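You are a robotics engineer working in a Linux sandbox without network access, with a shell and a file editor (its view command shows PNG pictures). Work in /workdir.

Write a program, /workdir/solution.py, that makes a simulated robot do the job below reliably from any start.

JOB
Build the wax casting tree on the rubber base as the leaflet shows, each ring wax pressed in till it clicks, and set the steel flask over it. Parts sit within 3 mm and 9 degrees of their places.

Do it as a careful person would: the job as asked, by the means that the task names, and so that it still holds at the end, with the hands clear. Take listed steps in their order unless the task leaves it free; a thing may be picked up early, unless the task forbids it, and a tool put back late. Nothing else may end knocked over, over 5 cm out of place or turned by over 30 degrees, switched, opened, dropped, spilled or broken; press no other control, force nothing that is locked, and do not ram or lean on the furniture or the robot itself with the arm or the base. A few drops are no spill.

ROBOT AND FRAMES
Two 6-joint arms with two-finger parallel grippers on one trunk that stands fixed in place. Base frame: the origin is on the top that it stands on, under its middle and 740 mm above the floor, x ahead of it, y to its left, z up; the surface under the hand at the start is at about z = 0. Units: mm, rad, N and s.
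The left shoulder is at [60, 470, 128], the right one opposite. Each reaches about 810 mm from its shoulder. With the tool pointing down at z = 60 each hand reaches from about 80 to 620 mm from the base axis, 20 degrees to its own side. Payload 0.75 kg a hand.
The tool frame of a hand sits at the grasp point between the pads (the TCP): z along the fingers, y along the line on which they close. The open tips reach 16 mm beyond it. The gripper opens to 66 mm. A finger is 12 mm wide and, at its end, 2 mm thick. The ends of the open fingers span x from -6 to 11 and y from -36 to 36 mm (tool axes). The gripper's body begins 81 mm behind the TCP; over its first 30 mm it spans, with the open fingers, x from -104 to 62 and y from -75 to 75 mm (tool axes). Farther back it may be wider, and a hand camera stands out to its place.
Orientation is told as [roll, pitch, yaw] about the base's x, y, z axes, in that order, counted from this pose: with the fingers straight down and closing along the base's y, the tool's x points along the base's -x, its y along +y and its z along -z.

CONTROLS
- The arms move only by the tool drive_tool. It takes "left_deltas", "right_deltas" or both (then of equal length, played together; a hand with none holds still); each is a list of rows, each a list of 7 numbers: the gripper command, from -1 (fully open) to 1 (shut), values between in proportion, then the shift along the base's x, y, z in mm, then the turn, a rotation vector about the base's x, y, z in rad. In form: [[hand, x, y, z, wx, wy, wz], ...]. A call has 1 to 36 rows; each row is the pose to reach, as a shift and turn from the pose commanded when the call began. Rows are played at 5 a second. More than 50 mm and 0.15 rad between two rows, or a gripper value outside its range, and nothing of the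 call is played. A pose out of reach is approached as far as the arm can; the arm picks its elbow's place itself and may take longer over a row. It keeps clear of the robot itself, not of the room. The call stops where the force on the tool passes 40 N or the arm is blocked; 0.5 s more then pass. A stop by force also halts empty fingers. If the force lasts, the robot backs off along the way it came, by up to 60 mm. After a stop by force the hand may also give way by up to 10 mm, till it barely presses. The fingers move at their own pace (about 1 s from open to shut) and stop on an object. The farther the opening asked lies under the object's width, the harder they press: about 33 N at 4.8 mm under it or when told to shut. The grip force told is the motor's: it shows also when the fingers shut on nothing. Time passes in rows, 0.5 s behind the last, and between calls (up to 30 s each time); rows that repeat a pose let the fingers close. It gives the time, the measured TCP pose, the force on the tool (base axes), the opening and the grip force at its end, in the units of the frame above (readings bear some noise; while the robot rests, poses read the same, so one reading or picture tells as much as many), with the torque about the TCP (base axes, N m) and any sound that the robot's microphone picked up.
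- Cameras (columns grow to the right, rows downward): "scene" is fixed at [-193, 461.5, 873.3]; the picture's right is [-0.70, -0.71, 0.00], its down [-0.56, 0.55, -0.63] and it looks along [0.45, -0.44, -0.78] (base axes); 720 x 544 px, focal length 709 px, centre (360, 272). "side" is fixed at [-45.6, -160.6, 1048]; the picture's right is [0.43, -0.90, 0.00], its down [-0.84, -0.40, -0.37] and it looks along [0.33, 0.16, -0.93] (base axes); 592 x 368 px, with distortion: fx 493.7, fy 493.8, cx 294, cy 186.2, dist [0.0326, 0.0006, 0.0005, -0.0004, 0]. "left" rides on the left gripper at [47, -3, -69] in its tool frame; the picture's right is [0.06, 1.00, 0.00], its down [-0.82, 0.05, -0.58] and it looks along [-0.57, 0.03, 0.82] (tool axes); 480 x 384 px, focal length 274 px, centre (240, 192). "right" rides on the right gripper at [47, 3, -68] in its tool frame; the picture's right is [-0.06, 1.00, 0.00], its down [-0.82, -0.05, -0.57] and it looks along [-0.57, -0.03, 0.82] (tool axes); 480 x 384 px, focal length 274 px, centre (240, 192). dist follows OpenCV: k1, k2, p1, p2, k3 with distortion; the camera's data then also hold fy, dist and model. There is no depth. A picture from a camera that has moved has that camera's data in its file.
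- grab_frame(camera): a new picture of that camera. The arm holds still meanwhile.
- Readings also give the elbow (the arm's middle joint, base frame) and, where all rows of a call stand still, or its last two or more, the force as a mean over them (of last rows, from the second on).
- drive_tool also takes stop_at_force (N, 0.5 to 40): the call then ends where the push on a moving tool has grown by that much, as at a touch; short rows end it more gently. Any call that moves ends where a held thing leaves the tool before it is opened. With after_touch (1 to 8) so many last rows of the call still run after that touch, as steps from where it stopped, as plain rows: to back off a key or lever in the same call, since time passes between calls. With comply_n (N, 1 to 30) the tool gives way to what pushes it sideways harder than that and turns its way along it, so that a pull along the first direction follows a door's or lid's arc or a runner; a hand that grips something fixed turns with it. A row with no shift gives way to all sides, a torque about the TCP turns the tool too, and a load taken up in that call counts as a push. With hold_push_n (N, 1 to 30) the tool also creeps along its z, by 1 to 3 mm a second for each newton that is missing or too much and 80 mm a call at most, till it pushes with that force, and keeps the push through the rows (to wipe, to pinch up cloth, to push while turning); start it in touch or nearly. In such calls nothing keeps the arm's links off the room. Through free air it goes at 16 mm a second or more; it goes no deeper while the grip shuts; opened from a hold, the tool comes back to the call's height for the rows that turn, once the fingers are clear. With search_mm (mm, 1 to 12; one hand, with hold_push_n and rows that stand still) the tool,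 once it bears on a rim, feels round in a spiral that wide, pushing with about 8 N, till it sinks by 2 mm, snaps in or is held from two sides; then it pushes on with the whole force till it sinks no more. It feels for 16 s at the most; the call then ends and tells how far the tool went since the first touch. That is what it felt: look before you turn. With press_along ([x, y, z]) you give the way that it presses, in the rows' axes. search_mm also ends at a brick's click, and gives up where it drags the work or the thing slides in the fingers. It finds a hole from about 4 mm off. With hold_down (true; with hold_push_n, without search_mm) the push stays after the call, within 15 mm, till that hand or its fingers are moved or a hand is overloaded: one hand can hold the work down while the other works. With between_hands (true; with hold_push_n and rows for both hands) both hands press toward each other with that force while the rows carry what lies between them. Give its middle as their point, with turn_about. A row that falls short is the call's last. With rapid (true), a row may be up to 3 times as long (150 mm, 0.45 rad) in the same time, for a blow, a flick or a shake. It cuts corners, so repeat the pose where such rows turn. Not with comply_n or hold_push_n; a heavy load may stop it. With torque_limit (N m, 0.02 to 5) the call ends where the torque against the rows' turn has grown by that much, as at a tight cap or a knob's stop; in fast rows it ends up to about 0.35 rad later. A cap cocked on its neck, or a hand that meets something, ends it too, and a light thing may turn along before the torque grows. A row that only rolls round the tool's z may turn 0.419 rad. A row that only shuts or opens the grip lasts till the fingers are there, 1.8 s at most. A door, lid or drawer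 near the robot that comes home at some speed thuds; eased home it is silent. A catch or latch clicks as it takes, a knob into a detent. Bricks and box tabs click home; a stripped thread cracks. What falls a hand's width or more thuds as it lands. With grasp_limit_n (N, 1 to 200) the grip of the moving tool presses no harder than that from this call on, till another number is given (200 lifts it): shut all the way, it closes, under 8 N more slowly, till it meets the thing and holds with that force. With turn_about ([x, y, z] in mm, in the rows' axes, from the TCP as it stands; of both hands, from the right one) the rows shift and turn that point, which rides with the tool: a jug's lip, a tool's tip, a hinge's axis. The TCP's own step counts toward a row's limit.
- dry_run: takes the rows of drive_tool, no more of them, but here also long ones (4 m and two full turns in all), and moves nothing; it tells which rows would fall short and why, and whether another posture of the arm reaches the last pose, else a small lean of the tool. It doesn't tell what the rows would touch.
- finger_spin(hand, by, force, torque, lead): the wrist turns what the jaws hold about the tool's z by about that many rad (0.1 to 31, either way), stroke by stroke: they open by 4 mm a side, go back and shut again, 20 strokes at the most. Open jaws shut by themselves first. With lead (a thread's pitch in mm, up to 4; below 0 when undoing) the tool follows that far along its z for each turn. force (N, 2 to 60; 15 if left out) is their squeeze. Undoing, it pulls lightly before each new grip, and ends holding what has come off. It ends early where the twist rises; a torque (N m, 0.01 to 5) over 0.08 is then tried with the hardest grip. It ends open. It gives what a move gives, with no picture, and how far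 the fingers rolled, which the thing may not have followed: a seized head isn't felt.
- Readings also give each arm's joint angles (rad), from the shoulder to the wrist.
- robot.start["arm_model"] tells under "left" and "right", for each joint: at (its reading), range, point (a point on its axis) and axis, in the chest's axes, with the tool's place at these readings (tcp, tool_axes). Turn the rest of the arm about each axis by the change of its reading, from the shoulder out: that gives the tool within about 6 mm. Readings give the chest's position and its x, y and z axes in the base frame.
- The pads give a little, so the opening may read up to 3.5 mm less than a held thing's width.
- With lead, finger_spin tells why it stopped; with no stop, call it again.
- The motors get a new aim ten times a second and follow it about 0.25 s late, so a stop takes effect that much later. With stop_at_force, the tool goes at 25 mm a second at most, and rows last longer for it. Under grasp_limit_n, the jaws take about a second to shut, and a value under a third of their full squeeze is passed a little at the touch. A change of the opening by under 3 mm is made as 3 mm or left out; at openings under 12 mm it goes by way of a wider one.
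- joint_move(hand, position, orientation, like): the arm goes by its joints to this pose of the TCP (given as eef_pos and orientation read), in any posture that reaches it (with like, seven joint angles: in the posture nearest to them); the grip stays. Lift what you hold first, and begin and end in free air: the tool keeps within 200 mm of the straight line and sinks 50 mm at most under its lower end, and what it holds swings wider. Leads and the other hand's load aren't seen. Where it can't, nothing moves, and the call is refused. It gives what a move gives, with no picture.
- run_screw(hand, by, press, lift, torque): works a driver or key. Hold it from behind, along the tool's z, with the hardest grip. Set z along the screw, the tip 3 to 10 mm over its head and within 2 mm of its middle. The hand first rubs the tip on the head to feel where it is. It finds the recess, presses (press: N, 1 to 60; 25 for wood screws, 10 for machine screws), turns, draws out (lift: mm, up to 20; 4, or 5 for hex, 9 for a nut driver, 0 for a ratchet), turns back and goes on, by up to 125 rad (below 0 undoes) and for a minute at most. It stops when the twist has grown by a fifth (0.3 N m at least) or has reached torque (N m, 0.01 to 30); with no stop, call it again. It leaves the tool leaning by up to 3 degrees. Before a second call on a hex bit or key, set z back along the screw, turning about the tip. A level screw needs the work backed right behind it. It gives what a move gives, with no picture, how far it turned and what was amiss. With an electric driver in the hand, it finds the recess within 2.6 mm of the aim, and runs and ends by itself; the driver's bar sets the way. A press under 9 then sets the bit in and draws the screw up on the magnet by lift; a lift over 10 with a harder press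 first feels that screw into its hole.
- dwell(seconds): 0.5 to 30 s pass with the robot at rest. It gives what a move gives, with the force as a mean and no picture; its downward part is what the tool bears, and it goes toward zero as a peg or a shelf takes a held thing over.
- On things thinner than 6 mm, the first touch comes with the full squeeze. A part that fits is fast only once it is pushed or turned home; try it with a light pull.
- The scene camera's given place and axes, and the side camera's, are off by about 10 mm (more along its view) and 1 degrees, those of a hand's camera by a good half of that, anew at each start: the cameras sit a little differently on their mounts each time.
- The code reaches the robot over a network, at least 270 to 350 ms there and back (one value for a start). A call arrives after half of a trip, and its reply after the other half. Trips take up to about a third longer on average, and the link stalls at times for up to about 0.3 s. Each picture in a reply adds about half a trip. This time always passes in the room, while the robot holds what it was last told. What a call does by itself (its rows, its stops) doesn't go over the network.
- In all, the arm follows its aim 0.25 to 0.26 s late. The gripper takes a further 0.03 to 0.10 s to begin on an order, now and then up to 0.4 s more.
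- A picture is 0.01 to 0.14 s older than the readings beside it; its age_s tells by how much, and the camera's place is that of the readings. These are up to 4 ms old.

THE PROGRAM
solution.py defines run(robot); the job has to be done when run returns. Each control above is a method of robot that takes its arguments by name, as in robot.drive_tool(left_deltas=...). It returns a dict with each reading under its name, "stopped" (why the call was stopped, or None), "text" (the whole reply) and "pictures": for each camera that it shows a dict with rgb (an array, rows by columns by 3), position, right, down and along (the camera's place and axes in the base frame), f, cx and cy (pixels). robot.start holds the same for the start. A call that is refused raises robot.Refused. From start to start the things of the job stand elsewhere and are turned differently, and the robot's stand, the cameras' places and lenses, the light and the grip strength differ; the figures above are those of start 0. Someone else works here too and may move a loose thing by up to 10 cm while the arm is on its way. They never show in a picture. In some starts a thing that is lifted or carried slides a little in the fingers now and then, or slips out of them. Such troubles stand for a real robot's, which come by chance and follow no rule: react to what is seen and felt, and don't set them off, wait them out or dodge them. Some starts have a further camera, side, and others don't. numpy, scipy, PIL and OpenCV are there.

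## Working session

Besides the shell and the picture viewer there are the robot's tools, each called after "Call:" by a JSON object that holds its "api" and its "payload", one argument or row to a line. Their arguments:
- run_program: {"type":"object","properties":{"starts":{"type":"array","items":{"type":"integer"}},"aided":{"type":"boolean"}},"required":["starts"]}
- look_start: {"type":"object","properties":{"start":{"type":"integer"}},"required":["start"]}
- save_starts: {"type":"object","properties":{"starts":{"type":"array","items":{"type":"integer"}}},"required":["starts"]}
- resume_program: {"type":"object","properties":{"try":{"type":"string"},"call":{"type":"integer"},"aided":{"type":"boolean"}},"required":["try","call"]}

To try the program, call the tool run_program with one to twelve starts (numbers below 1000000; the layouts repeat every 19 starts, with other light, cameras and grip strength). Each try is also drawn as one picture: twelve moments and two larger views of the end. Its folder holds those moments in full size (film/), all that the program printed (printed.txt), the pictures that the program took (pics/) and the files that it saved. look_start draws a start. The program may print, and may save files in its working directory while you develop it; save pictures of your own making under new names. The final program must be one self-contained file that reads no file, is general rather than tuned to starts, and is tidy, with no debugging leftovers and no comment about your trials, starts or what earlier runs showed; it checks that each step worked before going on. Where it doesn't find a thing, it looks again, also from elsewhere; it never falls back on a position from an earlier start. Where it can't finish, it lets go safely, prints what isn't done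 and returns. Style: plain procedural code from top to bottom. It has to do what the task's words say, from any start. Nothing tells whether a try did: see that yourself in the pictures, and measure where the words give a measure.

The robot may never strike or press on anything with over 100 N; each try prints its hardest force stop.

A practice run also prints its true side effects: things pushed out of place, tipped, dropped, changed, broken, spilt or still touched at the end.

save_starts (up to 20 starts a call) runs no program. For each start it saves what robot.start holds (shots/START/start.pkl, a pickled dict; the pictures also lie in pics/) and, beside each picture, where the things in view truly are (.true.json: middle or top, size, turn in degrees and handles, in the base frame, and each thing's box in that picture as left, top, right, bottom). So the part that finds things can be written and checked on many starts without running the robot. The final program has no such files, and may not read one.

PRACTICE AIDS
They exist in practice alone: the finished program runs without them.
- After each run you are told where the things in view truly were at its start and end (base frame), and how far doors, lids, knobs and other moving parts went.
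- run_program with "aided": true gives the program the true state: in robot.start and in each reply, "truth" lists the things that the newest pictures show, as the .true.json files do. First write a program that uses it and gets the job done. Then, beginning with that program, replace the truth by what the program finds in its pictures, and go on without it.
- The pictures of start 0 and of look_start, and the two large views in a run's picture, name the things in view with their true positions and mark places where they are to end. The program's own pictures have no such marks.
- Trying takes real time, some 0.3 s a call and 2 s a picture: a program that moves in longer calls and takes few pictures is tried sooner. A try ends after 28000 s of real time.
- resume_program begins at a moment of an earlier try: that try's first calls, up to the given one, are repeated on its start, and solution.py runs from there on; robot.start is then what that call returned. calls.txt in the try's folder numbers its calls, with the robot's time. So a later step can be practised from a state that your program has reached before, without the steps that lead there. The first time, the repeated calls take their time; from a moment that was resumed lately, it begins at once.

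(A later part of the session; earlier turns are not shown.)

```bash
cd /workdir && cat src/p7*
```

```text
# ---------------------------------------------------------------- watching

def free_sight(pic):
    """The part of a picture that the fingers and their load leave free."""
    hiding = fingers(pic) + [(t.shape, pic.hand @ inv(pic.arm.T) @ place(t), t.colour) for t in load(pic.arm)]
    return cv2.erode((render(pic, hiding) == 0).astype(np.uint8), np.ones((5, 5)), borderValue=0)


def find_opening(pic, frames, edge, spread):
    """Near these frames, the pose at which an edge is darkest inside and brightest outside, with that contrast."""
    spots = [shift(*spot) for spot in grid(-spread, spread, -spread, spread, .25)]
    poses = (np.array(frames)[:, None] @ spots).reshape(-1, 4, 4)
    sides = [project(pic, edge * (1 + d / norm(edge).min()) @ poses[:, :3, :3].swapaxes(1, 2) + poses[:, None, :3, 3])
             for d in (-.55, .55)]
    shown = np.minimum(*[sample(free_sight(pic), pixels, cv2.INTER_NEAREST) for pixels in sides])
    inner, outer = (sample(pic.rgb[..., 0].astype(np.float32), pixels) for pixels in sides)
    merit = (np.tanh(3 * (outer - inner) / (outer + inner + 10)) * shown).mean(1)
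    best = poses[merit.argmax()]
    near = (merit > .9 * merit.max()) & (abs(poses - best).max((1, 2)) < 1) & (poses[:, :3, 0] @ best[:3, 0] > .9)
    if not near.any():
        return best, 0.
    offset = np.average([diff(T, best) for T in poses[near]], 0, merit[near] - .9 * merit.max())
    return nudge(best, offset), merit.max()


def find_hole(pic):
    """Turns the base's frame till its square hole lies on the dark square in the picture; tells whether that shows."""
    base, side = world.base, np.c_[np.full(9, 4.3), np.linspace(-3.6, 3.6, 9), np.zeros(9)]
    frames = [base.T @ shift(z=22) @ turn(z=yaw) for yaw in np.radians(np.arange(-55, 56))]
    hole, contrast = find_opening(pic, frames, np.concatenate([apply(Q, side) for Q in QUARTERS]), 1.5)
    log('hole', f'{contrast:.2f}', diff(hole, frames[55]) * DEG, np.degrees(yaw_of(hole)) % 90)
    if contrast > .3:
        base.T = base.T @ turn(z=(yaw_of(inv(base.T) @ hole) + PI / 4) % (PI / 2) - PI / 4)
    return contrast > .3


def find_socket(pic, frame, spread):
    return find_opening(pic, [frame], 2.1 * circle(24), spread)


def refit_rod(pic, rod):
    """The mounted rod leans in its hole; the dark socket in its top shows which way."""
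    if any(t.kind in RINGS for t in load(rod)):
        return True
    plumb = place(rod.owner) @ rod.seat
    top, contrast = find_socket(pic, plumb @ shift(z=76), 4.5)
    x, y, _ = apply(inv(plumb), top[:3, 3]) / 76
    log('refit rod', f'{contrast:.2f}', np.r_[x, y] * 76)
    if contrast > .5:
        rod.T = rod.seat @ turn(-y, x)
    return contrast > .5


def cover(pic, thing):
    """The share of a thing's visible pixels that have its colour."""
    drawn = render(pic, [(thing.shape, place(thing), thing.colour)] + neighbours(pic, [thing])) == 1
    return (pic.masks[thing.colour][drawn] > .3).sum() / max(drawn.sum(), 100) if thing.colour in pic.masks else 0


def play_of(thing):
    """The larger moves that a mounted thing can make: a runner tips toward a socket, and a loose ring swivels."""
    if thing.kind == 'runner':
        return [Q @ shift(10 + 8 * a) @ turn(y=a) @ shift(-10) @ inv(Q) for Q in QUARTERS for a in (.1, .2)]
    return [turn(z=a) for a in np.arange(-1.4, 1.5, .4) if thing.kind in RINGS and thing.clicks < 1]


def refit(pic, thing, slide=0):
    """Updates a resting or mounted thing from a picture; tells whether it shows there, or None if it is hidden."""
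    swivel = 1e-4 if thing.kind in ('base', 'flask', 'spacer') and thing.rest != 'lying' else .1
    reaches = (20, 14, 10, 6, 4, 2) if slide and thing.kind == 'flask' else (8, 6, 4, 2)
    if thing.rest:
        rock = dict(purple=(.01, .14), rod=(.03, .03)).get(thing.kind, (.01, .01))
        anchor = settled(thing) if slide else pose(settled(thing)[:3, :3], thing.T[:3, 3])
        prior = trust([*((6, 6, 1.5) if slide else (2, 2, .8)), *rock, swivel], upright(anchor))
    elif thing.owner is None:
        anchor, prior = thing.T, trust([2, 2, 1, .05, .05, .05])
    elif thing.kind == 'rod':
        return refit_rod(pic, thing)
    else:
        play = .7 if thing.kind == 'spacer' else 2
        anchor = place(thing.owner) @ thing.seat @ turn(z=yaw_of(thing.T))
        prior = trust([play, play, play / 2, .05, .05, swivel])
    if slide and thing is world.base and load(thing):  # the tree shows better than the base under it
        result = fit(pic, [thing], prior, 0, (3, 2), anchor, fit(pic, tree(), prior, slide, reaches, anchor).T)
    else:
        result = max((fit(pic, [thing], prior, s, reaches, anchor) for s in {slide, 0}), key=lambda r: r.score)
    if thing.owner and result.score < .9:
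        rivals = [fit(pic, [thing], prior, slide, reaches, anchor @ T, anchor @ T) for T in play_of(thing)]
        result = max([result] + [r for r in rivals if r.score > result.score + .05], key=lambda r: r.score)
    log('refit', thing.kind, f'{result.score:.2f} {result.length:.0f}', diff(result.T, place(thing)) * DEG, diff(result.T, anchor)[2:] * DEG[2:])
    if result.length * norm(result.T[:3, 3] - pic.T[:3, 3]) / pic.f < min(1.6 * thing.shape.radius, 55):
        return None
    unsure = thing.owner and thing.kind in RINGS and thing.clicks < 1 and result.score < .75
    if unsure and mismatch(pic, thing, result.T) > .12:
        return False
    if result.score < .55:
        return bool(cover(pic, thing) > .8)
    put(thing, result.T, thing.owner)
    return True


def mismatch(pic, thing, T):
    """The pixels that belie a pose of a thing, against its own: its colour beside it, and other colours within it."""
    items, coloured = [(thing.shape, T, thing.colour)] + neighbours(pic, [thing]), pic.masks[thing.colour] > .5
    labels, blobs = render(pic, items), cv2.connectedComponents(grow(coloured, 5))[1]
    alike = np.array([False] + [colour == thing.colour for _, _, colour in items])[labels]
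    beside = coloured & (grow(alike, 5) == 0) & np.isin(blobs, blobs[labels == 1])
    within = ~coloured & (pic.luma > 45) & (grow(labels != 1, 5) == 0)
    return (beside.sum() + within.sum()) / ((labels == 1).sum() + 100)


def refit_held(pic, thing):
    """Updates where a thing sits between the fingers, even if it has slid; tells whether it shows there."""
    def judged(result):
        result.wrong = mismatch(pic, thing, result.T) if ring else 0.
        result.merit = result.score * (result.length > 60) - 2 * result.wrong - .1 * norm(diff(result.T, before)[3:])
        return result

    before, ring = place(thing), thing.kind in RINGS
    roll = np.r_[0, 0, 0, before[:3, 1]] * .15 * (ring and stem_hidden(thing, before, pic.T).max() < .7)
    firm, slack = (np.linalg.inv(np.linalg.inv(trust(play, pic.hand, before)) + np.outer(roll, roll))
                   for play in ([1.5, .4, 1, .04, .06, .04], [7, 1, 5, .15, .3, .15]))
    result = judged(fit(pic, [thing], firm, 0, (8, 5, 3, 2), pic.hand @ thing.gripped))
    moved = diff(result.T, pic.hand @ thing.gripped)
    strained = moved @ firm @ moved > 6
    if strained or result.score < .72 or result.wrong > .02:
        steps = ring * (10 if result.wrong > .09 else 4)
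        starts = [before @ turn(y=.3 * k) for k in range(-steps, steps + 1)]
        slid = max((judged(fit(pic, [thing], slack, slide, (18, 14, 10, 8, 5, 3, 2)[0 if slide else 3:], T, T))
                    for slide in (0, 40) for T in starts), key=lambda r: r.merit)
        plain = not ring or slid.wrong < .8 * result.wrong - .003
        log('slid?', f'{result.score:.2f} {result.wrong:.3f} > {slid.score:.2f} {slid.wrong:.3f} {moved @ firm @ moved:.1f}')
        if slid.length > 60 and slid.score > result.score + (-.03 if strained else .08 if plain else .25):
            log('SLID', diff(inv(pic.hand) @ slid.T, thing.gripped) * DEG)
            result, thing.gripped = slid, inv(pic.hand) @ slid.T
    log('held', thing.kind, f'{result.score:.2f} {result.length:.0f} {result.wrong:.3f}', diff(inv(pic.hand) @ result.T, thing.gripped) * DEG)
    if result.score < .45 or result.length < 60:
        return result.length < 60 or cover(pic, thing) > .5
    put(thing, result.T, pic.arm)
    if roll.any():
        thing.gripped = thing.gripped @ turn(y=diff(inv(thing.gripped) @ thing.T, shift())[4])
    return True


def mark_astray(*things):
    world.astray += [t for t in things if not any(t is u for u in world.astray)]


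def lineage(thing):
    """A thing with all that it is mounted on, the lowest first."""
    return lineage(thing.owner) + [thing] if hasattr(thing, 'kind') else []


def watch(arm, thing=None, slide=0):
    """Looks at what the hand holds, and at a thing with all that it is mounted on."""
    pic, rod = look(arm), part('rod', 'red')
    if rod.owner is world.base and any(t.kind == 'runner' for t in lineage(thing)):
        refit_rod(pic, rod)
    for held in load(arm):
        if not refit_held(pic, held):
            raise Trouble(f'the {title(held)} does not show in the fingers')
    unseen = [t for t in lineage(thing) if refit(pic, t, slide if t.owner is None else slide // 3) is False]
    if unseen and unseen[-1] is thing:
        mark_astray(*unseen)
        raise Trouble(f'the {title(thing)} does not show where it was')
    return pic


def find_tree_turn(pic):
    """After the base was moved: the turn at which the parts on it fit the picture best."""
    base, found = world.base, []
    for T in [base.T @ turn(z=yaw) for yaw in np.arange(-PI / 2, PI / 2, .1)]:
        base.T = T
        result = fit(pic, load(base), trust([2, 2, 1, .02, .02, .05]))
        found.append((result.score, T @ turn(z=diff(result.T, place(load(base)[0]))[5])))
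    base.T = max(found, key=first)[1]


# ---------------------------------------------------------------- searching

def come_to_rest(thing):
    """Names the way in which a loose thing rests; one that is propped on something gets no name."""
    heights, thing.rest = cloud_of([thing])[:, 2], None
    for rest, (lie, _) in RESTS[thing.kind].items():
        T = min((thing.T @ S for S in SYMMETRIES[thing.kind]), key=lambda T: norm(T[2, :3] - lie[2, :3]).round(3))
        guess, resting = new_thing(thing.kind, thing.colour, T, rest), apply(lie, thing.shape.cloud)[:, 2]
        if (norm(T[2, :3] - lie[2, :3]) < .8 and abs(np.ptp(heights) - np.ptp(resting)) < 3.4
                and abs(heights.mean() - resting.mean()) < 3.5
                and (rest != 'racked' or holder_of(guess)) and apart(T, world.base.T) > 52):
            thing.T, thing.rest = settled(guess), rest
            return


def pictures_from(views):
    """Takes a picture from each of the poses to which there is a clear way, noting how the tree stands in it."""
    for arm, view in views:
        if min(clearance(arm, view, 66, surroundings(view[:2, 3], *load(arm), *world.astray))) < 14:
            continue
        try:
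            visit(arm, view)
        except NoWay:
            continue
        if not load(arm) and arm.opening < 60:
            set_opening(arm, 66)
        pic = look(arm)
        pic.shown = [t for t in tree() if apart(view, world.base.T) < 170 and refit(pic, t, 6 if t.owner else 25)]
        yield pic


def check_surroundings(T):
    """Looks whether the loose things around a pose still lie where they did, as one may have been put in the way."""
    unseen = [t for t in world.things if t.rest not in (None, 'racked') and apart(t.T, T) < 140 + 1.5 * t.shape.radius]
    views = [(arm, view_pose(arm, *view)) for arm in world.arms for view in VIEWS]
    limit = sorted(apart(view, T) for _, view in views)[7]
    for pic in pictures_from([(arm, view) for arm, view in views if apart(view, T) < limit]):
        unseen = [t for t in unseen if not refit(pic, t, 12)]
        if not unseen:
            break
    mark_astray(*unseen)


def views_around(point, count, hiding=()):
    """Poses from which one hand sees a point from near by, past these things, and from sides as different as can be."""
    arm, views = min(world.arms, key=lambda a: norm(a.shoulder - point) + .1 * norm(a.T[:3, 3] - point)), []
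    points = surroundings(point[:2], *load(arm))
    for grasp in fan(shift(*point), ROUND, (0, .35, -.7), 0):
        for distance in (60, 90, 120, 150):
            hand = grasp.T @ shift(z=-distance)
            if hand[2, 3] > 75 and joint_room(arm, hand) > .05 and min(clearance(arm, hand, 66, points)) > 22:
                views.append((hand, apply(hand, arm.camera[:3, 3]) - point))
                break
    if hiding:
        near = cKDTree(cloud_of(hiding))
        gaps = [near.query(point + np.linspace(.1 * sight, sight))[0].min() for _, sight in views]
        views = [view for view, gap in zip(views, gaps) if gap >= min(12, np.median(gaps))]
    chosen = sorted(views, key=lambda view: norm(diff(view[0], arm.T)[3:]))[:1]
    while 0 < len(chosen) < count:
        chosen.append(min(views, key=lambda v: max(v[1] @ c[1] / norm(c[1]) for c in chosen) / norm(v[1])))
    return [(arm, hand) for hand, _ in chosen]


def stray_pixels(pic, thing):
    """Where a picture shows a thing's colour and no other known thing accounts for it."""
    known = all_but(thing, *world.astray)
    labels = render(pic, [(t.shape, place(t), t.colour) for t in known])
    alike = np.isin(labels, [k + 1 for k, t in enumerate(known) if t.colour == thing.colour or t.kind == 'leaflet'])
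    stray = (pic.masks[thing.colour] > .5) & (grow(alike, 7) == 0)
    return cv2.morphologyEx(stray.astype(np.uint8), cv2.MORPH_OPEN, np.ones((2, 2)))


def fit_views(pics, thing):
    """Fits a thing's whole pose to several pictures; tells how well it explains them."""
    prior = trust([6, 6, 6, .25, .25, .25])
    for reaches in ((7, 5), (4, 3), (2,)):
        fits = [fit(pic, [thing], prior, 0, reaches) for pic in pics]
        pull = sum((f.info + prior / 9) @ diff(f.T, thing.T) for f in fits)
        thing.T = nudge(thing.T, np.linalg.solve(sum(f.info + prior / 9 for f in fits), pull))
    drawn = np.array([render(pic, [(thing.shape, thing.T, thing.colour)] + neighbours(pic, [thing])) == 1
                      for pic in pics])
    right = (drawn & [pic.masks[thing.colour] > .5 for pic in pics]).sum()
    overlap = right / ((drawn | [pic.stray for pic in pics]).sum() + 1)
    return (overlap + sum(f.score * f.length for f in fits) / (sum(f.length for f in fits) + 20)) / 2


def make_out(pics, thing, point):
    """The pose, however it is turned, in which a thing near the point explains the pictures; or None."""
    shape = thing.shape
    for margin in (45, 12):
        rays = []
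        for pic in pics:
            middle, distance = project(pic, point), norm(point - pic.T[:3, 3])
            near = norm(np.indices(pic.luma.shape).T.swapaxes(0, 1) - middle[::-1]) * distance / pic.f
            pic.stray = (pic.unexplained > 0) & (near < shape.radius + margin)
            if pic.stray.sum() > 40:
                way = ray(pic, np.argwhere(pic.stray).mean(0)[::-1])
                rays.append((pic, (np.eye(3) - np.outer(way, way) / (way @ way)) * pic.stray.sum() * distance ** 2))
        if len(rays) < 2:
            return None
        point = np.linalg.lstsq(sum(A for _, A in rays), sum(A @ pic.T[:3, 3] for pic, A in rays), rcond=None)[0]
    random = np.random.default_rng(0)
    area = norm(np.cross(shape.quads[:, 2] - shape.quads[:, 0], shape.quads[:, 3] - shape.quads[:, 1]))
    body = random.choice(shape.centres, 110, p=area / area.sum())
    turns, misfit = Rotation.random(2500, random).as_matrix(), 0
    for pic, _ in rays:
        pixels = project(pic, (body - body.mean(0)) @ turns.swapaxes(1, 2) + point).astype(np.float32)
        seen = random.choice(np.argwhere(pic.stray)[:, ::-1], 40).astype(np.float32)
        gap = cv2.distanceTransform((pic.masks[thing.colour] < .5).astype(np.uint8), cv2.DIST_L2, 3)
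        misfit += np.minimum(sample(gap, pixels), 5).mean(1) + np.mean([norm(pixels - s).min(1) for s in seen], 0)
    guesses = []
    for R in turns[np.argsort(misfit)[[*range(12), *range(12, 60, 4)]]]:
        thing.T = pose(R, point - R @ body.mean(0))
        guesses.append((fit_views(pics, thing), thing.T))
    thing.T = max(guesses, key=first)[1]
    merit = fit_views(pics, thing)
    log('make_out', thing.kind, point, f'{merit:.2f}', np.sort([g[0] for g in guesses])[::-3], thing.T[:3, 3], thing.T[2, :3])
    return thing.T if merit > .55 else None


def tell_ends_apart(pics, thing):
    """Only their dark sockets tell which way round a rod or a runner lies."""
    def proof(T):
        return max([np.mean([find_socket(pic, T @ shift(*socket, top), 1.5)[1] for socket in sockets])
                    for pic in pics if apply(inv(T), pic.T[:3, 3])[2] > top + 24] or [.2])

    top, sockets = (76, [(0, 0)]) if thing.kind == 'rod' else (12, SOCKETS)
    thing.T = max((thing.T, thing.T @ shift(z=top) @ turn(x=PI)), key=proof)


def inspect(thing, point):
    """Looks at a spot from all sides; if the thing lies there, notes how, and tells so."""
    pics, before = [], thing.T
    for pic in pictures_from(views_around(point, 4, load(world.base))):
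        pic.unexplained = stray_pixels(pic, thing)
        pics.append(pic)
    if make_out(pics, thing, point) is None:
        thing.T = before
        return False
    if thing.kind in ('rod', 'runner'):
        tell_ends_apart(pics, thing)
    come_to_rest(thing)
    for S in SYMMETRIES[thing.kind] if thing.host else []:
        error = inv(place(thing.host) @ thing.seat) @ thing.T @ S
        if norm(error[:3, 3]) < 4 and error[2, 2] > .98:
            put(thing, thing.T @ S, thing.host)
            break
    log('FOUND', thing.kind, thing.rest, thing.owner is not None, place(thing)[:3, 3], place(thing)[2, :3])
    return True


def recognise_again(pics, thing):
    """Takes over the pose of such a thing if the newest picture shows one that rests free; tells whether it does."""
    world.things = all_but(thing)
    if thing.kind == 'flask':
        found = [find_flask(pics[-4:], grid(-40, 600, -520, 520, 5))] if len(pics) > 2 else []
    else:
        near = cKDTree(cloud_of(all_but(*world.astray))[:, :2])
        found = [t for t in detect(pics[-1], thing.colour) if t.kind == 'base' or t.merit > .78
                 and t.rest != 'racked' and near.query(cloud_of([t])[:, :2])[0].min() > 6]
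    world.things.append(thing)
    found = [t for t in found if t and t.kind == thing.kind]
    if found:
        match = min(found, key=lambda t: apart(t.T, thing.T))
        keep_turn = turn(z=yaw_of(thing.T) - yaw_of(match.T)) if thing.kind == 'base' else shift()
        thing.T, thing.rest = settled(match) @ keep_turn, match.rest
    return bool(found)


def stray_spots(pic, thing):
    """The spots at which a picture shows enough of a thing's colour to be worth a closer look."""
    stray, spots = stray_pixels(pic, thing), []
    count, blobs, _, centres = cv2.connectedComponentsWithStats(grow(stray, 7))
    for k in range(1, count):
        line = [ground(pic, centres[k], z) for z in (15, 45, 75, 100)]
        spot = next((p for p in line if load(world.base) and norm(p[:2] - world.base.T[:2, 3]) < 50), line[0])
        area = stray[blobs == k].sum() * (norm(spot - pic.T[:3, 3]) / pic.f) ** 2
        if area > .2 * thing.shape.radius ** 2 and -100 < spot[0] < 620 and abs(spot[1]) < 560:
            spots.append(spot)
    return spots


def search(thing):
    """Finds a thing again that is not where it was thought to be: first near by, then all over the table."""
    last, small = apply(place(thing), thing.shape.middle), thing.kind not in ('base', 'flask')
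    if thing.owner:
        if any(t is thing for pic in pictures_from(views_around(last, 3)) for t in pic.shown):
            return
        put(thing, place(thing), None)
        mark_astray(*[t for t in load(thing) if t.clicks < 1])
    if small and not thing.rest and apart(thing.T, world.base.T) < 60:
        if thing.host and inspect(thing, last) or inspect(thing, np.r_[last[:2], 15]):
            return
    arm = min(world.arms, key=lambda a: norm(a.T[:2, 3] - last[:2]))
    x, y, _ = last - arm.shoulder
    views = [(arm, view_pose(arm, aside - arm.side * np.arctan2(y, x), np.clip(np.hypot(x, y) + out, 220, 490),
                             180, swivel, .1, 0))
             for aside, out, swivel in ((0, 30, 0), (-.15, -30, 1), (.15, -30, -1), (0, -70, 0))]
    views += [(a, view_pose(a, *view) @ turn(z=swivel))
              for swivel in (.3, -.3) for a in (arm, other(arm)) for view in VIEWS]
    pics, inspected = [], []
    for pic in pictures_from(views):
        pics = pics[-3:] + [pic]
        if thing.kind not in ('rod', 'runner') and recognise_again(pics, thing):
            if thing is world.base and load(thing):
                find_tree_turn(pic)
            log('FOUND', thing.kind, thing.rest, thing.T[:3, 3])
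            return
        for spot in stray_spots(pic, thing) if small else []:
            if sum(norm(spot - s) < 40 for s in inspected) < 2:
                inspected.append(spot)
                if inspect(thing, spot):
                    return
    raise Trouble(f'the {title(thing)} is nowhere to be seen')
```

```bash
cd /workdir && cat src/p5* && cat src/p6*
```

```text
# ---------------------------------------------------------------- keeping clear

# Gripper rail, camera, bracket and wrist in the hand's frame, as lowest and highest corner.
HAND_BOXES = np.array([[(-34, -75, -127), (26, 75, -96)], [(26, -25, -135), (59, 25, -79)],
                       [(-108, -30, -165), (-30, 30, -116)], [(-35, -40, -245), (35, 40, -127)]], float)


def other(arm):
    return world.arms[arm is world.arms[0]]


def cloud_of(things):
    return np.concatenate([apply(place(t), t.shape.cloud) for t in things])


def obstacles(arm):
    """Points on everything but what the arm holds, and on the other hand."""
    hand = np.concatenate([box(*corners.T.ravel())[::9, 0] for corners in HAND_BOXES])
    return np.r_[cloud_of(all_but(*world.astray, *load(arm)) + tree()), apply(other(arm).T, hand)]


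def outside(margins):
    """The distance from a box, given how far a point lies beyond it along each axis."""
    return norm(np.maximum(margins, 0)) + np.minimum(margins.max(-1), 0)


def elbow_room(arm, hand):
    """How far the upper arm and the wrist stay inside the table's edge, beyond which a wall may stand."""
    q = joints(arm, hand @ inv(TIPS)) - arm.errors[:6]
    outward = max(arm.side * UPPER_ARM[2] * np.sin(q[1]) * np.sin(q[0]),
                  arm.side * (apply(hand, [-40, 0, -140]) - arm.shoulder)[1] + 30)
    return 90 - outward


def finger_room(points, opening):
    """How far the fingers stay from these points of the hand's frame."""
    x, y, z = points.T
    y = abs(y) - opening / 2
    x0, x1, y0, y1 = (np.interp(-z, [-s[4] for s in FINGER], [s[k] for s in FINGER]) for k in range(4))
    margins = np.c_[np.maximum(x0 - x, x - x1), np.maximum(y0 - y, y - y1), np.maximum(z, -96 - z)]
    return outside(margins).min(initial=99)


def clearance(arm, hand, opening, points):
    """The room left around the fingers, and around the rest of the hand and the forearm."""
    origins = chain(arm, joints(arm, hand @ inv(TIPS)))[0]
    elbow, forearm = origins[2], origins[3] - origins[2]
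    tall = points[points[:, 2] > origins[3, 2] - 110] - elbow
    body = norm(tall - np.outer(np.clip(tall @ forearm / FOREARM ** 2, 0, 1), forearm)).min(initial=99) - 45
    body = min(body, 10 + 4 * (elbow_room(arm, hand) - 10))
    local = apply(inv(hand), points)
    local = local[(abs(local - [-25, 0, -110]) < [125, 115, 160]).all(1)]
    for low, high in HAND_BOXES:
        body = min(body, outside(np.maximum(low - local, local - high)).min(initial=99),
                   hand[2, 3] + np.minimum(hand[2, :3] * low, hand[2, :3] * high).sum(),
                   world.back_wall - hand[0, 3] - np.maximum(hand[0, :3] * low, hand[0, :3] * high).sum())
    for T in world.bumps:  # where a hand was stopped on its way, something unseen may stand
        body = min(body, 11 + norm(diff(hand, T) * [1, 1, 1, 150, 150, 150]) / 6)
    return finger_room(local, opening), body


def raised(arm, hand, height, inward=0.):
    """The pose at another height, moved toward or away from the shoulder as far as the arm needs."""
    toward = np.r_[arm.shoulder[:2] - hand[:2, 3], 0]
    poses = [shift(*toward / norm(toward) * (inward + d) + (height - hand[2, 3]) * UP) @ hand
             for d in sorted(range(-160, 130, 5), key=abs)]
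    return next((T for T in poses if joint_room(arm, T) > -.02 and elbow_room(arm, T) > 13), poses[0])


def route_room(arm, poses, points, near):
    """The room for the hand and its load, step by step on the way through these poses."""
    carried = apply(inv(arm.T), cloud_of(load(arm)))[::5] if load(arm) else np.zeros((1, 3))
    rooms = []
    for q in subdivide(np.array([joints_for(arm, T) for T in poses]), .09):
        hand = true_hand(arm, chain(arm, np.clip(q, JOINT_LOW, JOINT_HIGH))[2])
        cargo = apply(hand, carried)
        rooms.append(min(25, cargo[:, 2].min(), near.query(cargo, distance_upper_bound=25)[0].min(),
                         *clearance(arm, hand, arm.opening, points)))
        if rooms[-1] < min(rooms[0], 0):
            break
    return rooms


def climb(arm, hand, height):
    return [hand] + [raised(arm, hand, z) for z in np.linspace(hand[2, 3], max(height, hand[2, 3]), 4)[1:]]


def travel(arm, goal):
    """Goes up, across as low as is safe, and down to the goal."""
    points, lowest = obstacles(arm), max(min(arm.T[2, 3], goal[2, 3]), 55)
    near, routes, safe = cKDTree(points), [], lowest
    if apart(arm.T, goal) > 80:  # high enough for loose things, wherever someone may have put them
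        line = np.linspace(arm.T[:2, 3], goal[:2, 3])
        hanging = arm.T[2, 3] - cloud_of(load(arm))[:, 2].min() if load(arm) else 0
        safe = max([lowest] + [cloud_of([t])[:, 2].max() + hanging + 20 for t in world.things
                               if t.rest and norm(line - t.T[:2, 3]).min() < t.shape.radius + 170])
    heights = [*np.arange(safe, 330, 30), *np.arange(safe - 20, lowest, -30)]
    for inward, height in [(d, h) for d in (0, 60, -60, 140) for h in heights]:
        up, down = climb(arm, arm.T, height), climb(arm, goal, height)
        across = [up[-1], *[raised(arm, T, T[2, 3], inward) for T in (up[-1], down[-1]) if inward], down[-1]]
        room = min(route_room(arm, across, points, near))
        for rooms in [route_room(arm, leg, points, near) for leg in (up, down) if room > 0]:
            if min(rooms) < min(rooms[0] - 3, 8):
                room = min(room, *rooms)
        routes.append((room, up + across + down[::-1]))
        if room > 21:
            break
    room, poses = max(routes, key=first)
    if room < 2:
        raise NoWay('there is no clear way for the arm')
    pin_aim(arm)
    poses = [T for T, before in zip(poses[1:-1], poses) if norm(diff(T, before)) > .01] + [goal]
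    try:
        move(arm, [aim_for(arm, T) for T in poses], 30 if load(arm) else 42)
    except Trouble:
        world.bumps += [] if has_lost_hold(arm) else [arm.T, goal]
        raise


def steer(arm, goal, step=6., free=True):
    """Moves the hand straight to the goal, leading each joint by the lag that it has in that direction."""
    way = diff(goal, arm.T)
    count = int(max(norm(way[:3]) / step, norm(way[3:]) / .06)) + 1
    path = np.array([joints_for(arm, nudge(arm.T, way * k / count)) for k in range(count + 1)])
    if abs(np.diff(path, axis=0)).max() > .5:
        raise Trouble('the arm cannot follow a straight line there')
    rising = .5 + np.clip((path[-1] - path[0]) / .003, -.5, .5)
    share = np.array([1 - rising, rising])
    move(arm, np.r_[path, path[-1:]] - (share * lags(arm, path[-1])).sum(0))
    if free and arm.force[2] < PRESSING:
        arm.lag += .35 * share * np.clip(joints(arm, arm.read) - path[-1], -.02, .02)


def settle_at(arm, goal, tolerance=1., tries=3, **how):
    """Steers again till the hand is near enough, or touches something."""
    for _ in range(tries):
        steer(arm, goal, **how)
        if norm(diff(arm.T, goal) * [1, 1, .6, 30, 30, 30]) < tolerance or arm.force[2] > PRESSING:
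            break


def park(arm):
    if norm(arm.T[:3, 3] - view_pose(arm, *PARKED)[:3, 3]) > 40:
        travel(arm, view_pose(arm, *PARKED))


def visit(arm, goal):
    """Brings the hand to a pose, with the other arm out of the way."""
    park(other(arm))
    travel(arm, goal)


# ---------------------------------------------------------------- planning

TILTS = (0, .25, -.25, .5, -.5)
ROUND = np.arange(12) * PI / 6
RINGS = ('blue', 'green', 'purple')
# The turns after which each kind of thing is the same as before.
SYMMETRIES = dict(rod=QUARTERS, runner=QUARTERS, flask=[turn(z=a) for a in ROUND],
                  spacer=[turn(z=a) @ flip for a in ROUND for flip in (shift(), shift(z=34) @ turn(x=PI))],
                  **{kind: QUARTERS[::2] for kind in RINGS})
SOCKETS = [(0, BRANCH), (BRANCH, 0), (-BRANCH, 0), (0, -BRANCH)]  # from the back to the front


def fan(point, yaws, tilts, width, depth=0., cost=0.):
    """Grasps about a point of a thing: the hand's pose in the thing's frame, the width, and a price."""
    return [Record(T=point @ turn(z=yaw) @ turn(y=tilt) @ DOWN @ shift(z=depth), width=width, cost=cost, skew=shift())
            for yaw in yaws for tilt in tilts]


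def grasps(kind):
    """What lies flat is taken at half a right angle, so that the opposite lean stands it up."""
    square, across, steep = ROUND[::3], ROUND[3::6], (1.25, PI / 2, 1.9)
    if kind == 'rod':
        return (fan(shift(z=33), square, TILTS, 8.) + fan(shift(z=33), square, [.785], 8., -1)
                + fan(shift(z=38), square, steep, 8., 1.5))
    if kind == 'runner':
        found = [g for tilt in TILTS for g in fan(shift(z=2.2 + 5 * abs(tilt)), square + PI / 4, [tilt], 23.4)]
        for socket in [quarter @ shift(BRANCH, 0, 6) for quarter in QUARTERS]:
            found += fan(socket, ROUND[[0, 1, 5, 6, 7, 11]], TILTS + (.8, -.8), 10.2, 2.5, 14)
            found += fan(socket @ turn(x=PI), (0, PI), (.95, -.95), 10.2, 1, 14)
            found += fan(socket @ turn(x=PI), (0, PI), (0, .5, -.5, 1.5, -1.5, 2, -2), 10.2, 2.5, 40)
        return found
    if kind == 'spacer':
        return [g for end in SYMMETRIES[kind][:2] for z in (20, 26)
                for g in fan(end @ shift(z=z), ROUND, TILTS + (.785,), 17.8, 3, (z - 20) / 3)
                ] + fan(shift(z=17), ROUND, [PI / 2], 17.8, 6)
    if kind == 'flask':
        return [g for bearing in ROUND for g in fan(turn(z=bearing) @ shift(0, 43.7, 102), (0, PI), TILTS, 2.7)]
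    found = fan(shift(z=-3.7), across, TILTS, 21.3, 1) + fan(shift(z=-3.7), across, (.65, .785), 21.3, 0, 2)
    found += fan(shift(z=-3), across, [.95], 21.3, .6, 2)
    for roll in (0, .4, -.4):
        price = 2 + 5 * abs(roll)
        found += fan(turn(y=roll) @ shift(z=3), across, [2.15], 21.3, .6, price)
        found += fan(turn(y=roll + PI) @ shift(z=-3.7), across, [.785], 21.3, 0, price)
        for side in (roll, roll + PI):
            found += fan(turn(y=side), across, steep, 21.3, 1.4, price)
            found += fan(turn(y=side) @ shift(x=9.2), across, [PI / 2], 4.8, 1.8, price + 12)
    height, width = dict(blue=(3.5, 7.2), green=(2, 9.8), purple=(5, 14))[kind]
    return found + fan(shift(z=height), (0, PI), TILTS, width)


def odd_grasps(kind):
    """More ways to take a fallen ring, wherever stem and head leave room: across it, or by its wall, faces or head."""
    angles, cloud = np.arange(24) * PI / 12, SHAPES[kind].cloud
    found = [] if kind == 'blue' else fan(shift(z=10), (0, PI), angles, dict(green=9.8, purple=14)[kind], 4.5, 12)
    for spin in [turn(y=roll) for roll in angles]:
        found += fan(spin @ shift(z=9.5), (0, PI), (0, .4, -.4), 7.2, 5.5, 10)
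        for depth, price in ((1.9, 10), (0, 15)):
            found += fan(spin, [PI / 2], angles, 21.3, .5 + .8 * depth, price + 6 * abs(spin[2, 0]))
            found += fan(spin @ shift(x=9.2), ROUND[3::6], angles[abs(np.sin(angles)) > .7], 4.8, depth, price + 10)
    ends = cloud[norm(cloud[:, ::2]) > 11]
    return [grasp for grasp in found if finger_room(apply(inv(grasp.T), ends), grasp.width) > -.4]


def skewed(kind, square):
    """These grasps of a ring, with the fingers also set at it askew; it turns to them as they close."""
    found = [amended(grasp, T=grasp.T @ turn(x, 0, z), skew=turn(x, 0, z), cost=grasp.cost + 20 * np.hypot(x, z))
             for grasp in square for x in TILTS[:5 if grasp.width < 8 else 3]
             for z in TILTS[:5 if 5 < grasp.width < 15 else 1]]
    return [grasp for grasp in found if finger_room(apply(inv(grasp.T), SHAPES[kind].cloud), grasp.width + 8) > 0]


def stem_hidden(thing, T, camera):
    """How far its band, and the rod, hide a plain ring's stem from a camera. The stem is the only sign of its roll."""
    if thing.kind != 'blue':
        return np.zeros(2)
    stem = thing.shape.centres[thing.shape.centres[:, 2] < -COLLAR - 1]
    sights = np.linspace(stem, apply(inv(T), camera[:3, 3]), 120)
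    by_band = ((abs(sights[..., 1]) < 3.6) & (norm(sights[..., ::2]) < 10.6)).any(0).mean()
    past_rod = cKDTree(apply(T, sights.mean(1))).query(cloud_of([part('rod', 'red')]))[0].min()
    return np.clip([by_band ** 2, 2 - past_rod / 3], 0, 1)


def pose_cost(arm, hand, opening, points, rise, slack=0.):
    """How awkward a pose of the hand is; infinite where it is out of reach or would touch something."""
    lean = np.arccos(np.clip(-hand[2, 2], -1, 1))
    if lean > 1 + .15 * slack or hand[2, 3] + slack < abs(hand[2, :2]) @ [4.9, opening / 2]:
        return np.inf
    room = min(joint_room(arm, hand), joint_room(arm, shift(z=rise) @ hand)) + .04 * slack
    if room < .03 or elbow_room(arm, shift(z=rise) @ hand) < 8 - 6 * slack:
        return np.inf
    by_fingers, by_body = np.add(clearance(arm, hand, opening, points), [2.3 * slack, 6 * slack])
    if by_fingers < .8 or by_body < 10:
        return np.inf
    stretch = max(0, .85 - joints(arm, hand @ inv(TIPS))[2])
    return .4 / room + 25 * stretch + 16 / (by_fingers + 1) + 40 / by_body + 5 * lean - hand[2, 0] + 8 * abs(hand[2, 1])


def cost_of(way):
    return way.cost


def surroundings(spot, *ignored):
    """Points on the things around a spot, thinned out with distance."""
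    points = cloud_of(all_but(*ignored))
    return np.r_[points[norm(points[:, :2] - spot) < 70], points[::7]]


def options(thing, poses, margin, rise, slack=0., more_grasps=()):
    """The ways in which an arm can hold a thing at one of the poses, the least awkward first."""
    points, found = surroundings(poses[0][:2, 3], thing), []
    for grasp in [*grasps(thing.kind), *more_grasps]:
        for arm in world.arms:
            cost, k = min((pose_cost(arm, T @ grasp.T, grasp.width + margin, points, rise, slack), k)
                          for k, T in enumerate(poses))
            if cost < np.inf:
                found.append(Record(cost=cost + grasp.cost, arm=arm, grasp=grasp, thing=thing, goal=poses[k],
                                    opening=grasp.width + margin, entry=UP, exit=UP, rest=None))
    return sorted(found, key=cost_of)


def ways_to_take(thing, slack):
    """The options for picking a thing up, each with the sides from which the hand comes and to which it leaves."""
    def free(way, side, opening):
        return all(pose_cost(way.arm, shift(*s * side) @ thing.T @ way.grasp.T, opening, points, 0, slack) < np.inf
                   for s in ((8, 20, 35) if thing.rest else (4, 9, 15, 24, 35)))

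    points, body, found = surroundings(thing.T[:2, 3], thing), cloud_of([thing]), []
    odd = odd_grasps(thing.kind) if thing.kind in RINGS and (not thing.rest or thing.rest == 'lying' and slack) else []
    ways = options(thing, [thing.T], 12 - 4 * slack, 35, slack, odd if thing.rest else skewed(thing.kind, odd))
    failed = thing.tried[1:] if thing.rest else thing.tried
    for way in ways:
        way.cost += 7 * sum(norm(diff(T, way.grasp.T) * [1, 1, 1, 15, 15, 15]) < 8 for T in failed)
    ways.sort(key=cost_of)
    if thing.rest:
        return [way for way in ways if free(way, UP, way.opening)]
    near = cKDTree(points)
    exits = sorted(((sum(near.query(body + s * side)[0].min() < 2.5 for s in range(8, 60, 4)) + 1 - side[2], side)
                    for side in np.r_[[UP], .6 * circle(12) + .8 * UP, .8 * circle(12) + .6 * UP]), key=first)
    for way in ways[:40]:
        way.entry = -(thing.T @ way.grasp.T)[:3, 2]
        snags, way.exit = next((row for row in exits[:12] if free(way, row[1], way.grasp.width)), (np.inf, UP))
        way.cost = 3 * way.cost + 8 * snags + 30 * (1 - way.entry[2])
        if way.cost < np.inf and free(way, way.entry, way.opening):
            found.append(way)
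    return sorted(found, key=cost_of)


def swivel_cost(ring, angle):
    """The price of putting a ring in turned, to be set square later. Amid the green ones, room for that is scarce."""
    return 25 * min(abs(angle), PI if ring.kind == 'purple' else .25)


def ways_to_mount(thing, seat, rise, slack):
    """The options for holding a thing as it goes into its seat."""
    found = []
    for swivel in (0, .15, -.15, PI / 2) if slack and thing.kind in RINGS else [0]:
        for way in options(thing, [seat @ turn(z=swivel) @ S for S in SYMMETRIES[thing.kind]], 0, rise, slack):
            square = way.goal @ turn(z=-swivel if swivel < 1 else 0)
            hidden = stem_hidden(thing, square, square @ way.grasp.T @ way.arm.camera)
            blind = 200 if way.grasp.width < 15 else 60  # held by its faces, a ring rolls easily
            way.cost += swivel_cost(thing, swivel) + hidden @ [blind, 70]
            if way.grasp.cost < 10:
                found.append(way)
    return sorted(found, key=cost_of)


def free_spots(thing, *ends):
    """Spots of the table with room for a thing, those nearest to the given poses first."""
    spots = grid(20, 480, -400, 400, 20)
    room = cKDTree(cloud_of(all_but(thing))[:, :2]).query(spots)[0] - min(thing.shape.radius, 46)
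    detour = sum(norm(spots - T[:2, 3]) ** 2 for T in ends) ** .5 + 4 * np.maximum(45 - room, 0)
    if thing.kind == 'flask':  # tall, and so kept away from the work
        work = cKDTree([t.T[:2, 3] for t in all_but(thing) if t.rest] + [world.base.T[:2, 3]])
        detour += 4 * np.maximum(240 - work.query(spots)[0], 0)
    return spots[room > 16][np.argsort(detour[room > 16])]


def good_rests(kind):
    """The ways to leave a thing on the table, as (name, pose) with each of its like sides up."""
    found = {}
    for rest, (lie, _) in RESTS[kind].items():
        if rest == ('lying' if kind in RINGS + ('rod',) else 'upright'):
            found.update({tuple((lie @ S)[2].round(2)): (rest, lie @ S) for S in SYMMETRIES[kind]})
    return list(found.values())


def best_way(ways, T, points):
    """Of these ways to hold a thing, the one that suits the pose T best, with the cost of both."""
    return min(((w.cost + pose_cost(w.arm, T @ w.grasp.T, w.grasp.width + 12, points, 35), w) for w in ways), key=first)


def plan_relay(takes, mounts):
    """Where to set a thing down so that it can be taken again, by either arm, in a way that mounts it."""
    thing, plans = takes[0].thing, []
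    reach = 560 + 44 * (thing.kind == 'flask')
    for rest, lie in good_rests(thing.kind):
        now, later = ([w for w in ways if (lie @ w.grasp.T)[2, 2] < -.54][:30] for ways in (takes, mounts))
        spots = [spot for spot in free_spots(thing, thing.T, world.base.T)
                 if all(any(norm(spot - w.arm.shoulder[:2]) < reach for w in ways) for ways in (now, later))]
        for spot in spots[:12] + spots[12:200:8]:
            points = surroundings(spot, thing)
            for T in [on_table(*spot, yaw) @ lie for yaw in ROUND]:
                price = best_way(later, T, points)[0]
                if price < min(map(cost_of, plans), default=np.inf):
                    cost, way = best_way(now, T, points)
                    plans.append(amended(way, cost=cost + price, goal=T, rest=rest))
    return plans


def plan_move(things, seat, rise):
    """The best next move for one of these things: to the seat, to a resting pose, or else just into the open."""
    plans = [Record(cost=np.inf)]
    for slack in (0, .5, 1):
        choices = [(ways_to_take(thing, slack), ways_to_mount(thing, seat, rise, slack)) for thing in things]
        for takes, mounts in choices:
            for take in takes:
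                take.cost += 30 * slack
                plans += [amended(take, cost=take.cost + way.cost, goal=seat) for way in mounts
                          if way.arm is take.arm and np.array_equal(way.grasp.T, take.grasp.T)]
                if take.thing.rest in (None, 'inverted'):
                    plans.append(amended(take, cost=take.cost + 40, goal=None))
        for takes, mounts in choices:
            if takes and mounts and min(map(cost_of, plans)) > takes[0].cost + mounts[0].cost + 16:
                plans += plan_relay(takes, mounts)
        if min(map(cost_of, plans)) < 50 + 30 * slack:
            break
    return min(plans, key=cost_of)


def plan_step(things, seat, rise):
    """The best next move toward mounting one of these things; that may be to set the flask out of the way."""
    plan, flask = plan_move(things, seat, rise), part('flask', 'steel')
    if plan.cost > 50 and things[0] is not flask:
        world.things = all_but(flask)
        in_the_way = plan_move(things, seat, rise).cost < plan.cost - 20
        world.things.append(flask)
        for way in ways_to_take(flask, .5)[:1] if in_the_way else []:
            return amended(way, goal=None)
    if plan.cost == np.inf:
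        raise Trouble(f'neither arm can bring the {title(things[0])} to its place')
    return plan


def plan_twist(ring, goal):
    """How to turn a mounted ring toward the goal: the way to hold it, its like side, and the angle that remains."""
    points = surroundings(goal[:2, 3], ring)
    for slack, share in ((.5, 1), (1, 1), (.5, .6), (1, .6), (1, .3)):
        found = []
        for way in options(ring, [place(ring)], 10, 35, slack):
            for S in SYMMETRIES[ring.kind]:
                twist = diff(goal @ S, place(ring))
                hands = [nudge(place(ring), twist * s) @ way.grasp.T for s in (0, share / 2, share)]
                if abs(twist[5]) < 2.1 and np.ptp([joints_for(way.arm, hand) for hand in hands], axis=0).max() < 2.4:
                    cost = max(pose_cost(way.arm, hand, way.opening - 5, points, 35, slack) for hand in hands)
                    if cost < np.inf:
                        found.append((way.cost + cost + abs(twist[5]), way, S, (1 - share) * twist[5]))
        if found:
            return min(found, key=first)[1:]
    raise Trouble(f'neither arm can straighten the {title(ring)}')


def choose_front():
    """Turns the base's frame by quarters till a leaning hand comes at the tree most easily from its -y side."""
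    def cost(arm, T):
        return min(pose_cost(arm, T @ shift(z=90) @ turn(z=-PI / 2) @ turn(y=.85) @ DOWN, 22, points, 20), 99)

    def effort(T):
        greens = min(sum(cost(arm, T @ shift(*socket)) for socket in SOCKETS)
                     + .005 * sum(norm(t.T[:3, 3] - arm.shoulder) for t in loose('green', 'green'))
                     for arm in world.arms)
        return greens + min(cost(arm, T @ Q) for arm in world.arms for Q in QUARTERS[1::2])

    base, points = world.base, surroundings(world.base.T[:2, 3], *tree())
    base.T = min((base.T @ Q for Q in QUARTERS), key=effort)
```

```bash
cd /workdir && grep -n -i "post\|trunk\|column\|mount'" src/p1.py src/p4.py; grep -n "^def \|^world\|^class" src/p1.py src/p4.py; ./pe.sh 051_start170 0 9999 | tail -30 | cut -c1-220
```

```text
src/p1.py:209:    post=mesh(lathe([(0, 0), (52, 0), (52, 45), (40, 75), (28, 110), (0, 110)]),
src/p4.py:221:    world.things = [find_leaflet(pics), new_thing('post', None, shift(x=-5))]
src/p1.py:20:world = Record(robot=None, arms=[], things=[], base=None, back_wall=None, astray=[], touched=[], bumps=[])
src/p1.py:23:class Trouble(Exception):
src/p1.py:27:class NoWay(Trouble):
src/p1.py:33:def pose(R=np.eye(3), p=(0, 0, 0)):
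src/p1.py:39:def turn(x=0., y=0., z=0.):
src/p1.py:43:def shift(x=0., y=0., z=0.):
src/p1.py:47:def inv(T):
src/p1.py:51:def apply(T, points):
src/p1.py:55:def nudge(T, d):
src/p1.py:60:def diff(A, B):
src/p1.py:65:def norm(v):
src/p1.py:69:def amended(record, **changes):
src/p1.py:73:def first(row):
src/p1.py:77:def apart(A, B):
src/p1.py:81:def yaw_of(T):
src/p1.py:85:def on_table(x, y, yaw=0.):
src/p1.py:89:def upright(T):
src/p1.py:93:def trust(sigmas, frame=np.eye(4), T=None):
src/p1.py:103:def circle(count):
src/p1.py:108:def grid(x0, x1, y0, y1, step):
src/p1.py:112:def subdivide(rows, step):
src/p1.py:121:def loft(loops, step=7):
src/p1.py:130:def lathe(profile, sides=24):
src/p1.py:137:def stack(sections, step=7):
src/p1.py:143:def box(x0, x1, y0, y1, z0, z1):
src/p1.py:147:def tube(r0, r1, z0, z1, bevel=0.):
src/p1.py:152:def mesh(*solids, dots=2):
src/p1.py:175:def ring_mesh(*head):
src/p1.py:183:def runner_mesh():
src/p1.py:230:def new_thing(kind, colour, T, rest=None):
src/p1.py:239:def title(thing):
src/p1.py:243:def place(thing):
src/p1.py:247:def put(thing, T, owner):
src/p1.py:251:def all_but(*things):
src/p1.py:255:def part(kind, colour):
src/p1.py:259:def loose(kind, colour):
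src/p1.py:263:def load(owner):
src/p1.py:268:def tree():
src/p4.py:15:def view_pose(arm, bearing, distance, height, swivel, back, sideways):
src/p4.py:21:def fit_fingers(pic, camera):
src/p4.py:29:def calibrate_camera(arm, pics):
src/p4.py:41:def sightings(pics, slack):
src/p4.py:52:def group_sightings(seen, gate):
src/p4.py:66:def calibrate_arms(pics, groups):
src/p4.py:102:def settled(thing):
src/p4.py:109:def holder_of(thing):
src/p4.py:117:def sweep(pics, points, tangents, spots):
src/p4.py:137:def find_leaflet(pics):
src/p4.py:151:def find_flask(pics, spots):
src/p4.py:161:def wood_share(pics, cells):
src/p4.py:173:def find_back_wall(pics):
src/p4.py:180:def find_holders(pics):
src/p4.py:194:def missing():
src/p4.py:199:def adopt(groups):
src/p4.py:211:def understand(pics):
src/p4.py:231:def survey():
#317 PLAN blue right 114 lying [420. -300. 4.] 21.3 [-0. -1. -0.]
#326 gripped blue 21.2 5.5 [-0.33 -0.13 -0.41 -0.18 0.05 0.02]
#335 PLAN blue right 109 None [2.4 -124.02 47.05] 21.3 [-0. -0.71 -0.71]
#346 gripped blue 21.1 6.2 [1.16 0.63 1.44 -0.14 0.39 -0.07]
#357 |0.3,3.4: -0 -2 z-2.8 t1 |0.3,5.4: -1 -1 z-5.4 t-0
#366 |0.3,3.4: -1 -2 z-2.9 t-0 |0.3,5.4: -1 -2 z-5.5 t0
#377 |0.3,3.4: -1 -2 z-3.9 t-0 |0.3,4.8: -1 -2 z-3.9 t3 L5 |0.3,6.3: -1 -2 z-6.5 t-1
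#397 gripped blue 6.1 28.0 [-0.65 -1.08 -0.21 -0.14 0.08 -0.23]
#415 gripped blue 21.2 8.4 [-0.97 -1.09 0.32 0.16 0.06 -0.11]
#433 gripped blue 21.4 5.1 [0.52 -0.59 -1.03 0.07 0.06 -0.11]
#455 PLAN spacer left 13 None [23.27 -133.82 31.81] 17.8 [-0.12 -0.21 -0.97]
#466 gripped spacer 17.2 8.7 [0.49 -0.25 -0.96 -0.14 -0.17 0.05]
#481 spa -0.3 0.1 -6.2 0.1 -0.1
#488 PLAN runner right 13 None [23.5 -132.94 66.41] 23.4 [0.34 0.34 -0.88]
#501 gripped runner 22.6 33.1 [-1.09 1.17 -1.16 0.02 0.04 0.14]
#513 run -0.6 0.0 -8.1 -0.1 0.2
#517 PLAN green right 18 None [0.86 -119.44 92.07] 21.3 [-0. -0.81 -0.58]
#530 gripped green 21.2 5.7 [0.11 -2.3 2.86 0.42 0.3 0.37]
#540 |0.3,3.4: 0 0 z-3.9 t1 |0.3,4.8: -0 -0 z-4.3 t1
#545 SETBACK the green ring does not show where it was
#572 FOUND green None False [-34.81 -59.62 6.13] [-0.93 -0.01 0.38]
#572 PLAN green right 122 None False 7.2 [0.58 0.25 -0.77] [-0.3 -0.52 0.8 ]
#588 gripped green 9.2 14.5 [-5.53 0.1 2.76 -0.16 -1. -1.23]
#588 SETBACK the fingers did not close on the green ring
#590 SETBACK the right arm did not get there: out of reach
#591 SETBACK the right arm did not get there: out of reach
#592 SETBACK the right arm did not get there: out of reach
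#593 SETBACK the right arm did not get there: out of reach
#594 SETBACK the right arm did not get there: out of reach
#595 SETBACK the right arm did not get there: out of reach
```

```bash
cd /workdir && cat build.py; cat src/e3.py
```

```text
import sys,glob,re
s=''.join(open(f).read() for f in sorted(glob.glob('/workdir/src/p*.py'))).rstrip()+'\n'
open('/workdir/sol.py','w').write(s)
if not sys.argv[1:]:
    s=''.join(l for l in s.splitlines(True) if not re.match(r'\s*(if [^:]*: )?(log|checkpoint)\(',l))
for extra in sys.argv[1:]: s+='\n\n'+open(f'/workdir/src/{extra}.py').read()
open('/workdir/solution.py','w').write(s)
def run(robot):
    import re
    world.robot=robot
    world.arms = [new_arm(name, robot.start) for name in ('left', 'right')]
    for arm in world.arms:
        pin_aim(arm);move(arm, [joints_for(arm, view_pose(arm, *PARKED))])
    lean=apply(shift(x=-5),np.r_[mesh(lathe([(0, 0), (52, 0), (52, 45), (40, 75), (28, 110), (0, 110)]),apply(shift(z=40) @ turn(y=-.3), lathe([(0, 60), (30, 60), (45, 200), (45, 450), (0, 450)]))).cloud])
    both=apply(shift(x=-5),SHAPES['post'].cloud)
    for yaw in (0,PI/2):
      for z in (45,100,180):
        for x in (-40,0,30,60):
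            ys=np.arange(-170,-29,5.)
            hs=[shift(x,y,z)@turn(z=yaw)@DOWN for y in np.r_[-220,ys]]
            rows=[[-1,*diff(h@inv(TIPS),arm.aim).tolist()] for h in [shift(200,-250,200)@turn(z=yaw/2)@DOWN]+hs]
            r=robot.dry_run(right_deltas=rows)
            m=re.search(r"row (\d+): the arm would meet",r['text'])
            if m:
                h=hs[max(int(m[1])-2,0)];print(round(yaw,1),z,x,'y',h[1,3],'lean %.0f both %.0f'%(min(clearance(arm,h,66,lean)),min(clearance(arm,h,66,both))))
            else: h=hs[-1];print(round(yaw,1),z,x,'free','lean %.0f both %.0f'%(min(clearance(arm,h,66,lean)),min(clearance(arm,h,66,both))),r['text'][:60].replace('\n',' '))
```

```bash
cd /workdir && ./rp.sh 051_start170 583 592 | cut -c1-420; sed -n 205,212p src/p1.py
```

```text
#583 2 'grasp_limit_n': 7} [-36.7 -70.5 21.1] F[-3.3 5.4 -5.8] o9.2 g14.3 
#584 3} [-36.6 -70.0 21.7] F[0.2 1.2 -5.1] o9.2 g13.8 
#585 2 'grasp_limit_n': 7} [-36.7 -69.8 22.0] F[0.6 2.2 -5.2] o9.2 g13.7 
#586 3} [-36.6 -69.4 22.5] F[-1.7 5.6 -6.0] o9.2 g14.2 
#587 2 'grasp_limit_n': 7} [-36.7 -69.3 22.7] F[-1.6 4.4 -4.6] o9.2 g14.6 
#588 3} [-36.9 -68.6 25.2] F[-2.8 5.6 -5.8] o9.2 g14.5 
#589 2} [-37.0 -68.9 25.0] F[0.5 -2.3 0.9] o21.2 g0.2 
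#590 7} [-37.0 -67.0 26.0] F[-0.4 2.8 -0.6] o21.2 g0.1 {'right hand out of reach approached as far as the arm can': "row 1 (row 1:
#591 7} [-37.0 -66.9 26.0] F[-1.8 4.6 -0.5] o21.2 g0.1 {'right hand out of reach approached as far as the arm can': "row 1 (row 1:
#592 8} [-37.1 -67.0 26.0] F[-2.5 5.0 -1.3] o21.2 g0.1 {'right hand out of reach approached as far as the arm can': "row 1 (row 1:
    flask=mesh(lathe(tube(42.8, 44.9, 0, 120), 64)),
    rack=mesh(box(-15.7, 15.7, -110, 110, 0, 16.3), dots=4),
    block=mesh(box(-19.7, 19.7, -24.7, 24.7, 0, 23.7), dots=4),
    leaflet=mesh(stack([(0, 193, -210, 210, 0), (134, 136, -210, 210, 265)], 14)),
    post=mesh(lathe([(0, 0), (52, 0), (52, 45), (40, 75), (28, 110), (0, 110)]),
              apply(shift(z=40) @ turn(y=-.3), lathe([(0, 60), (30, 60), (45, 200), (45, 450), (0, 450)]))),
    pedestal=mesh(lathe([(0, 0), (124, 0), (124, 26), (112, 98), (65, 100), (65, 150), (0, 150)])),
    finger=mesh(stack(FINGER)),
```

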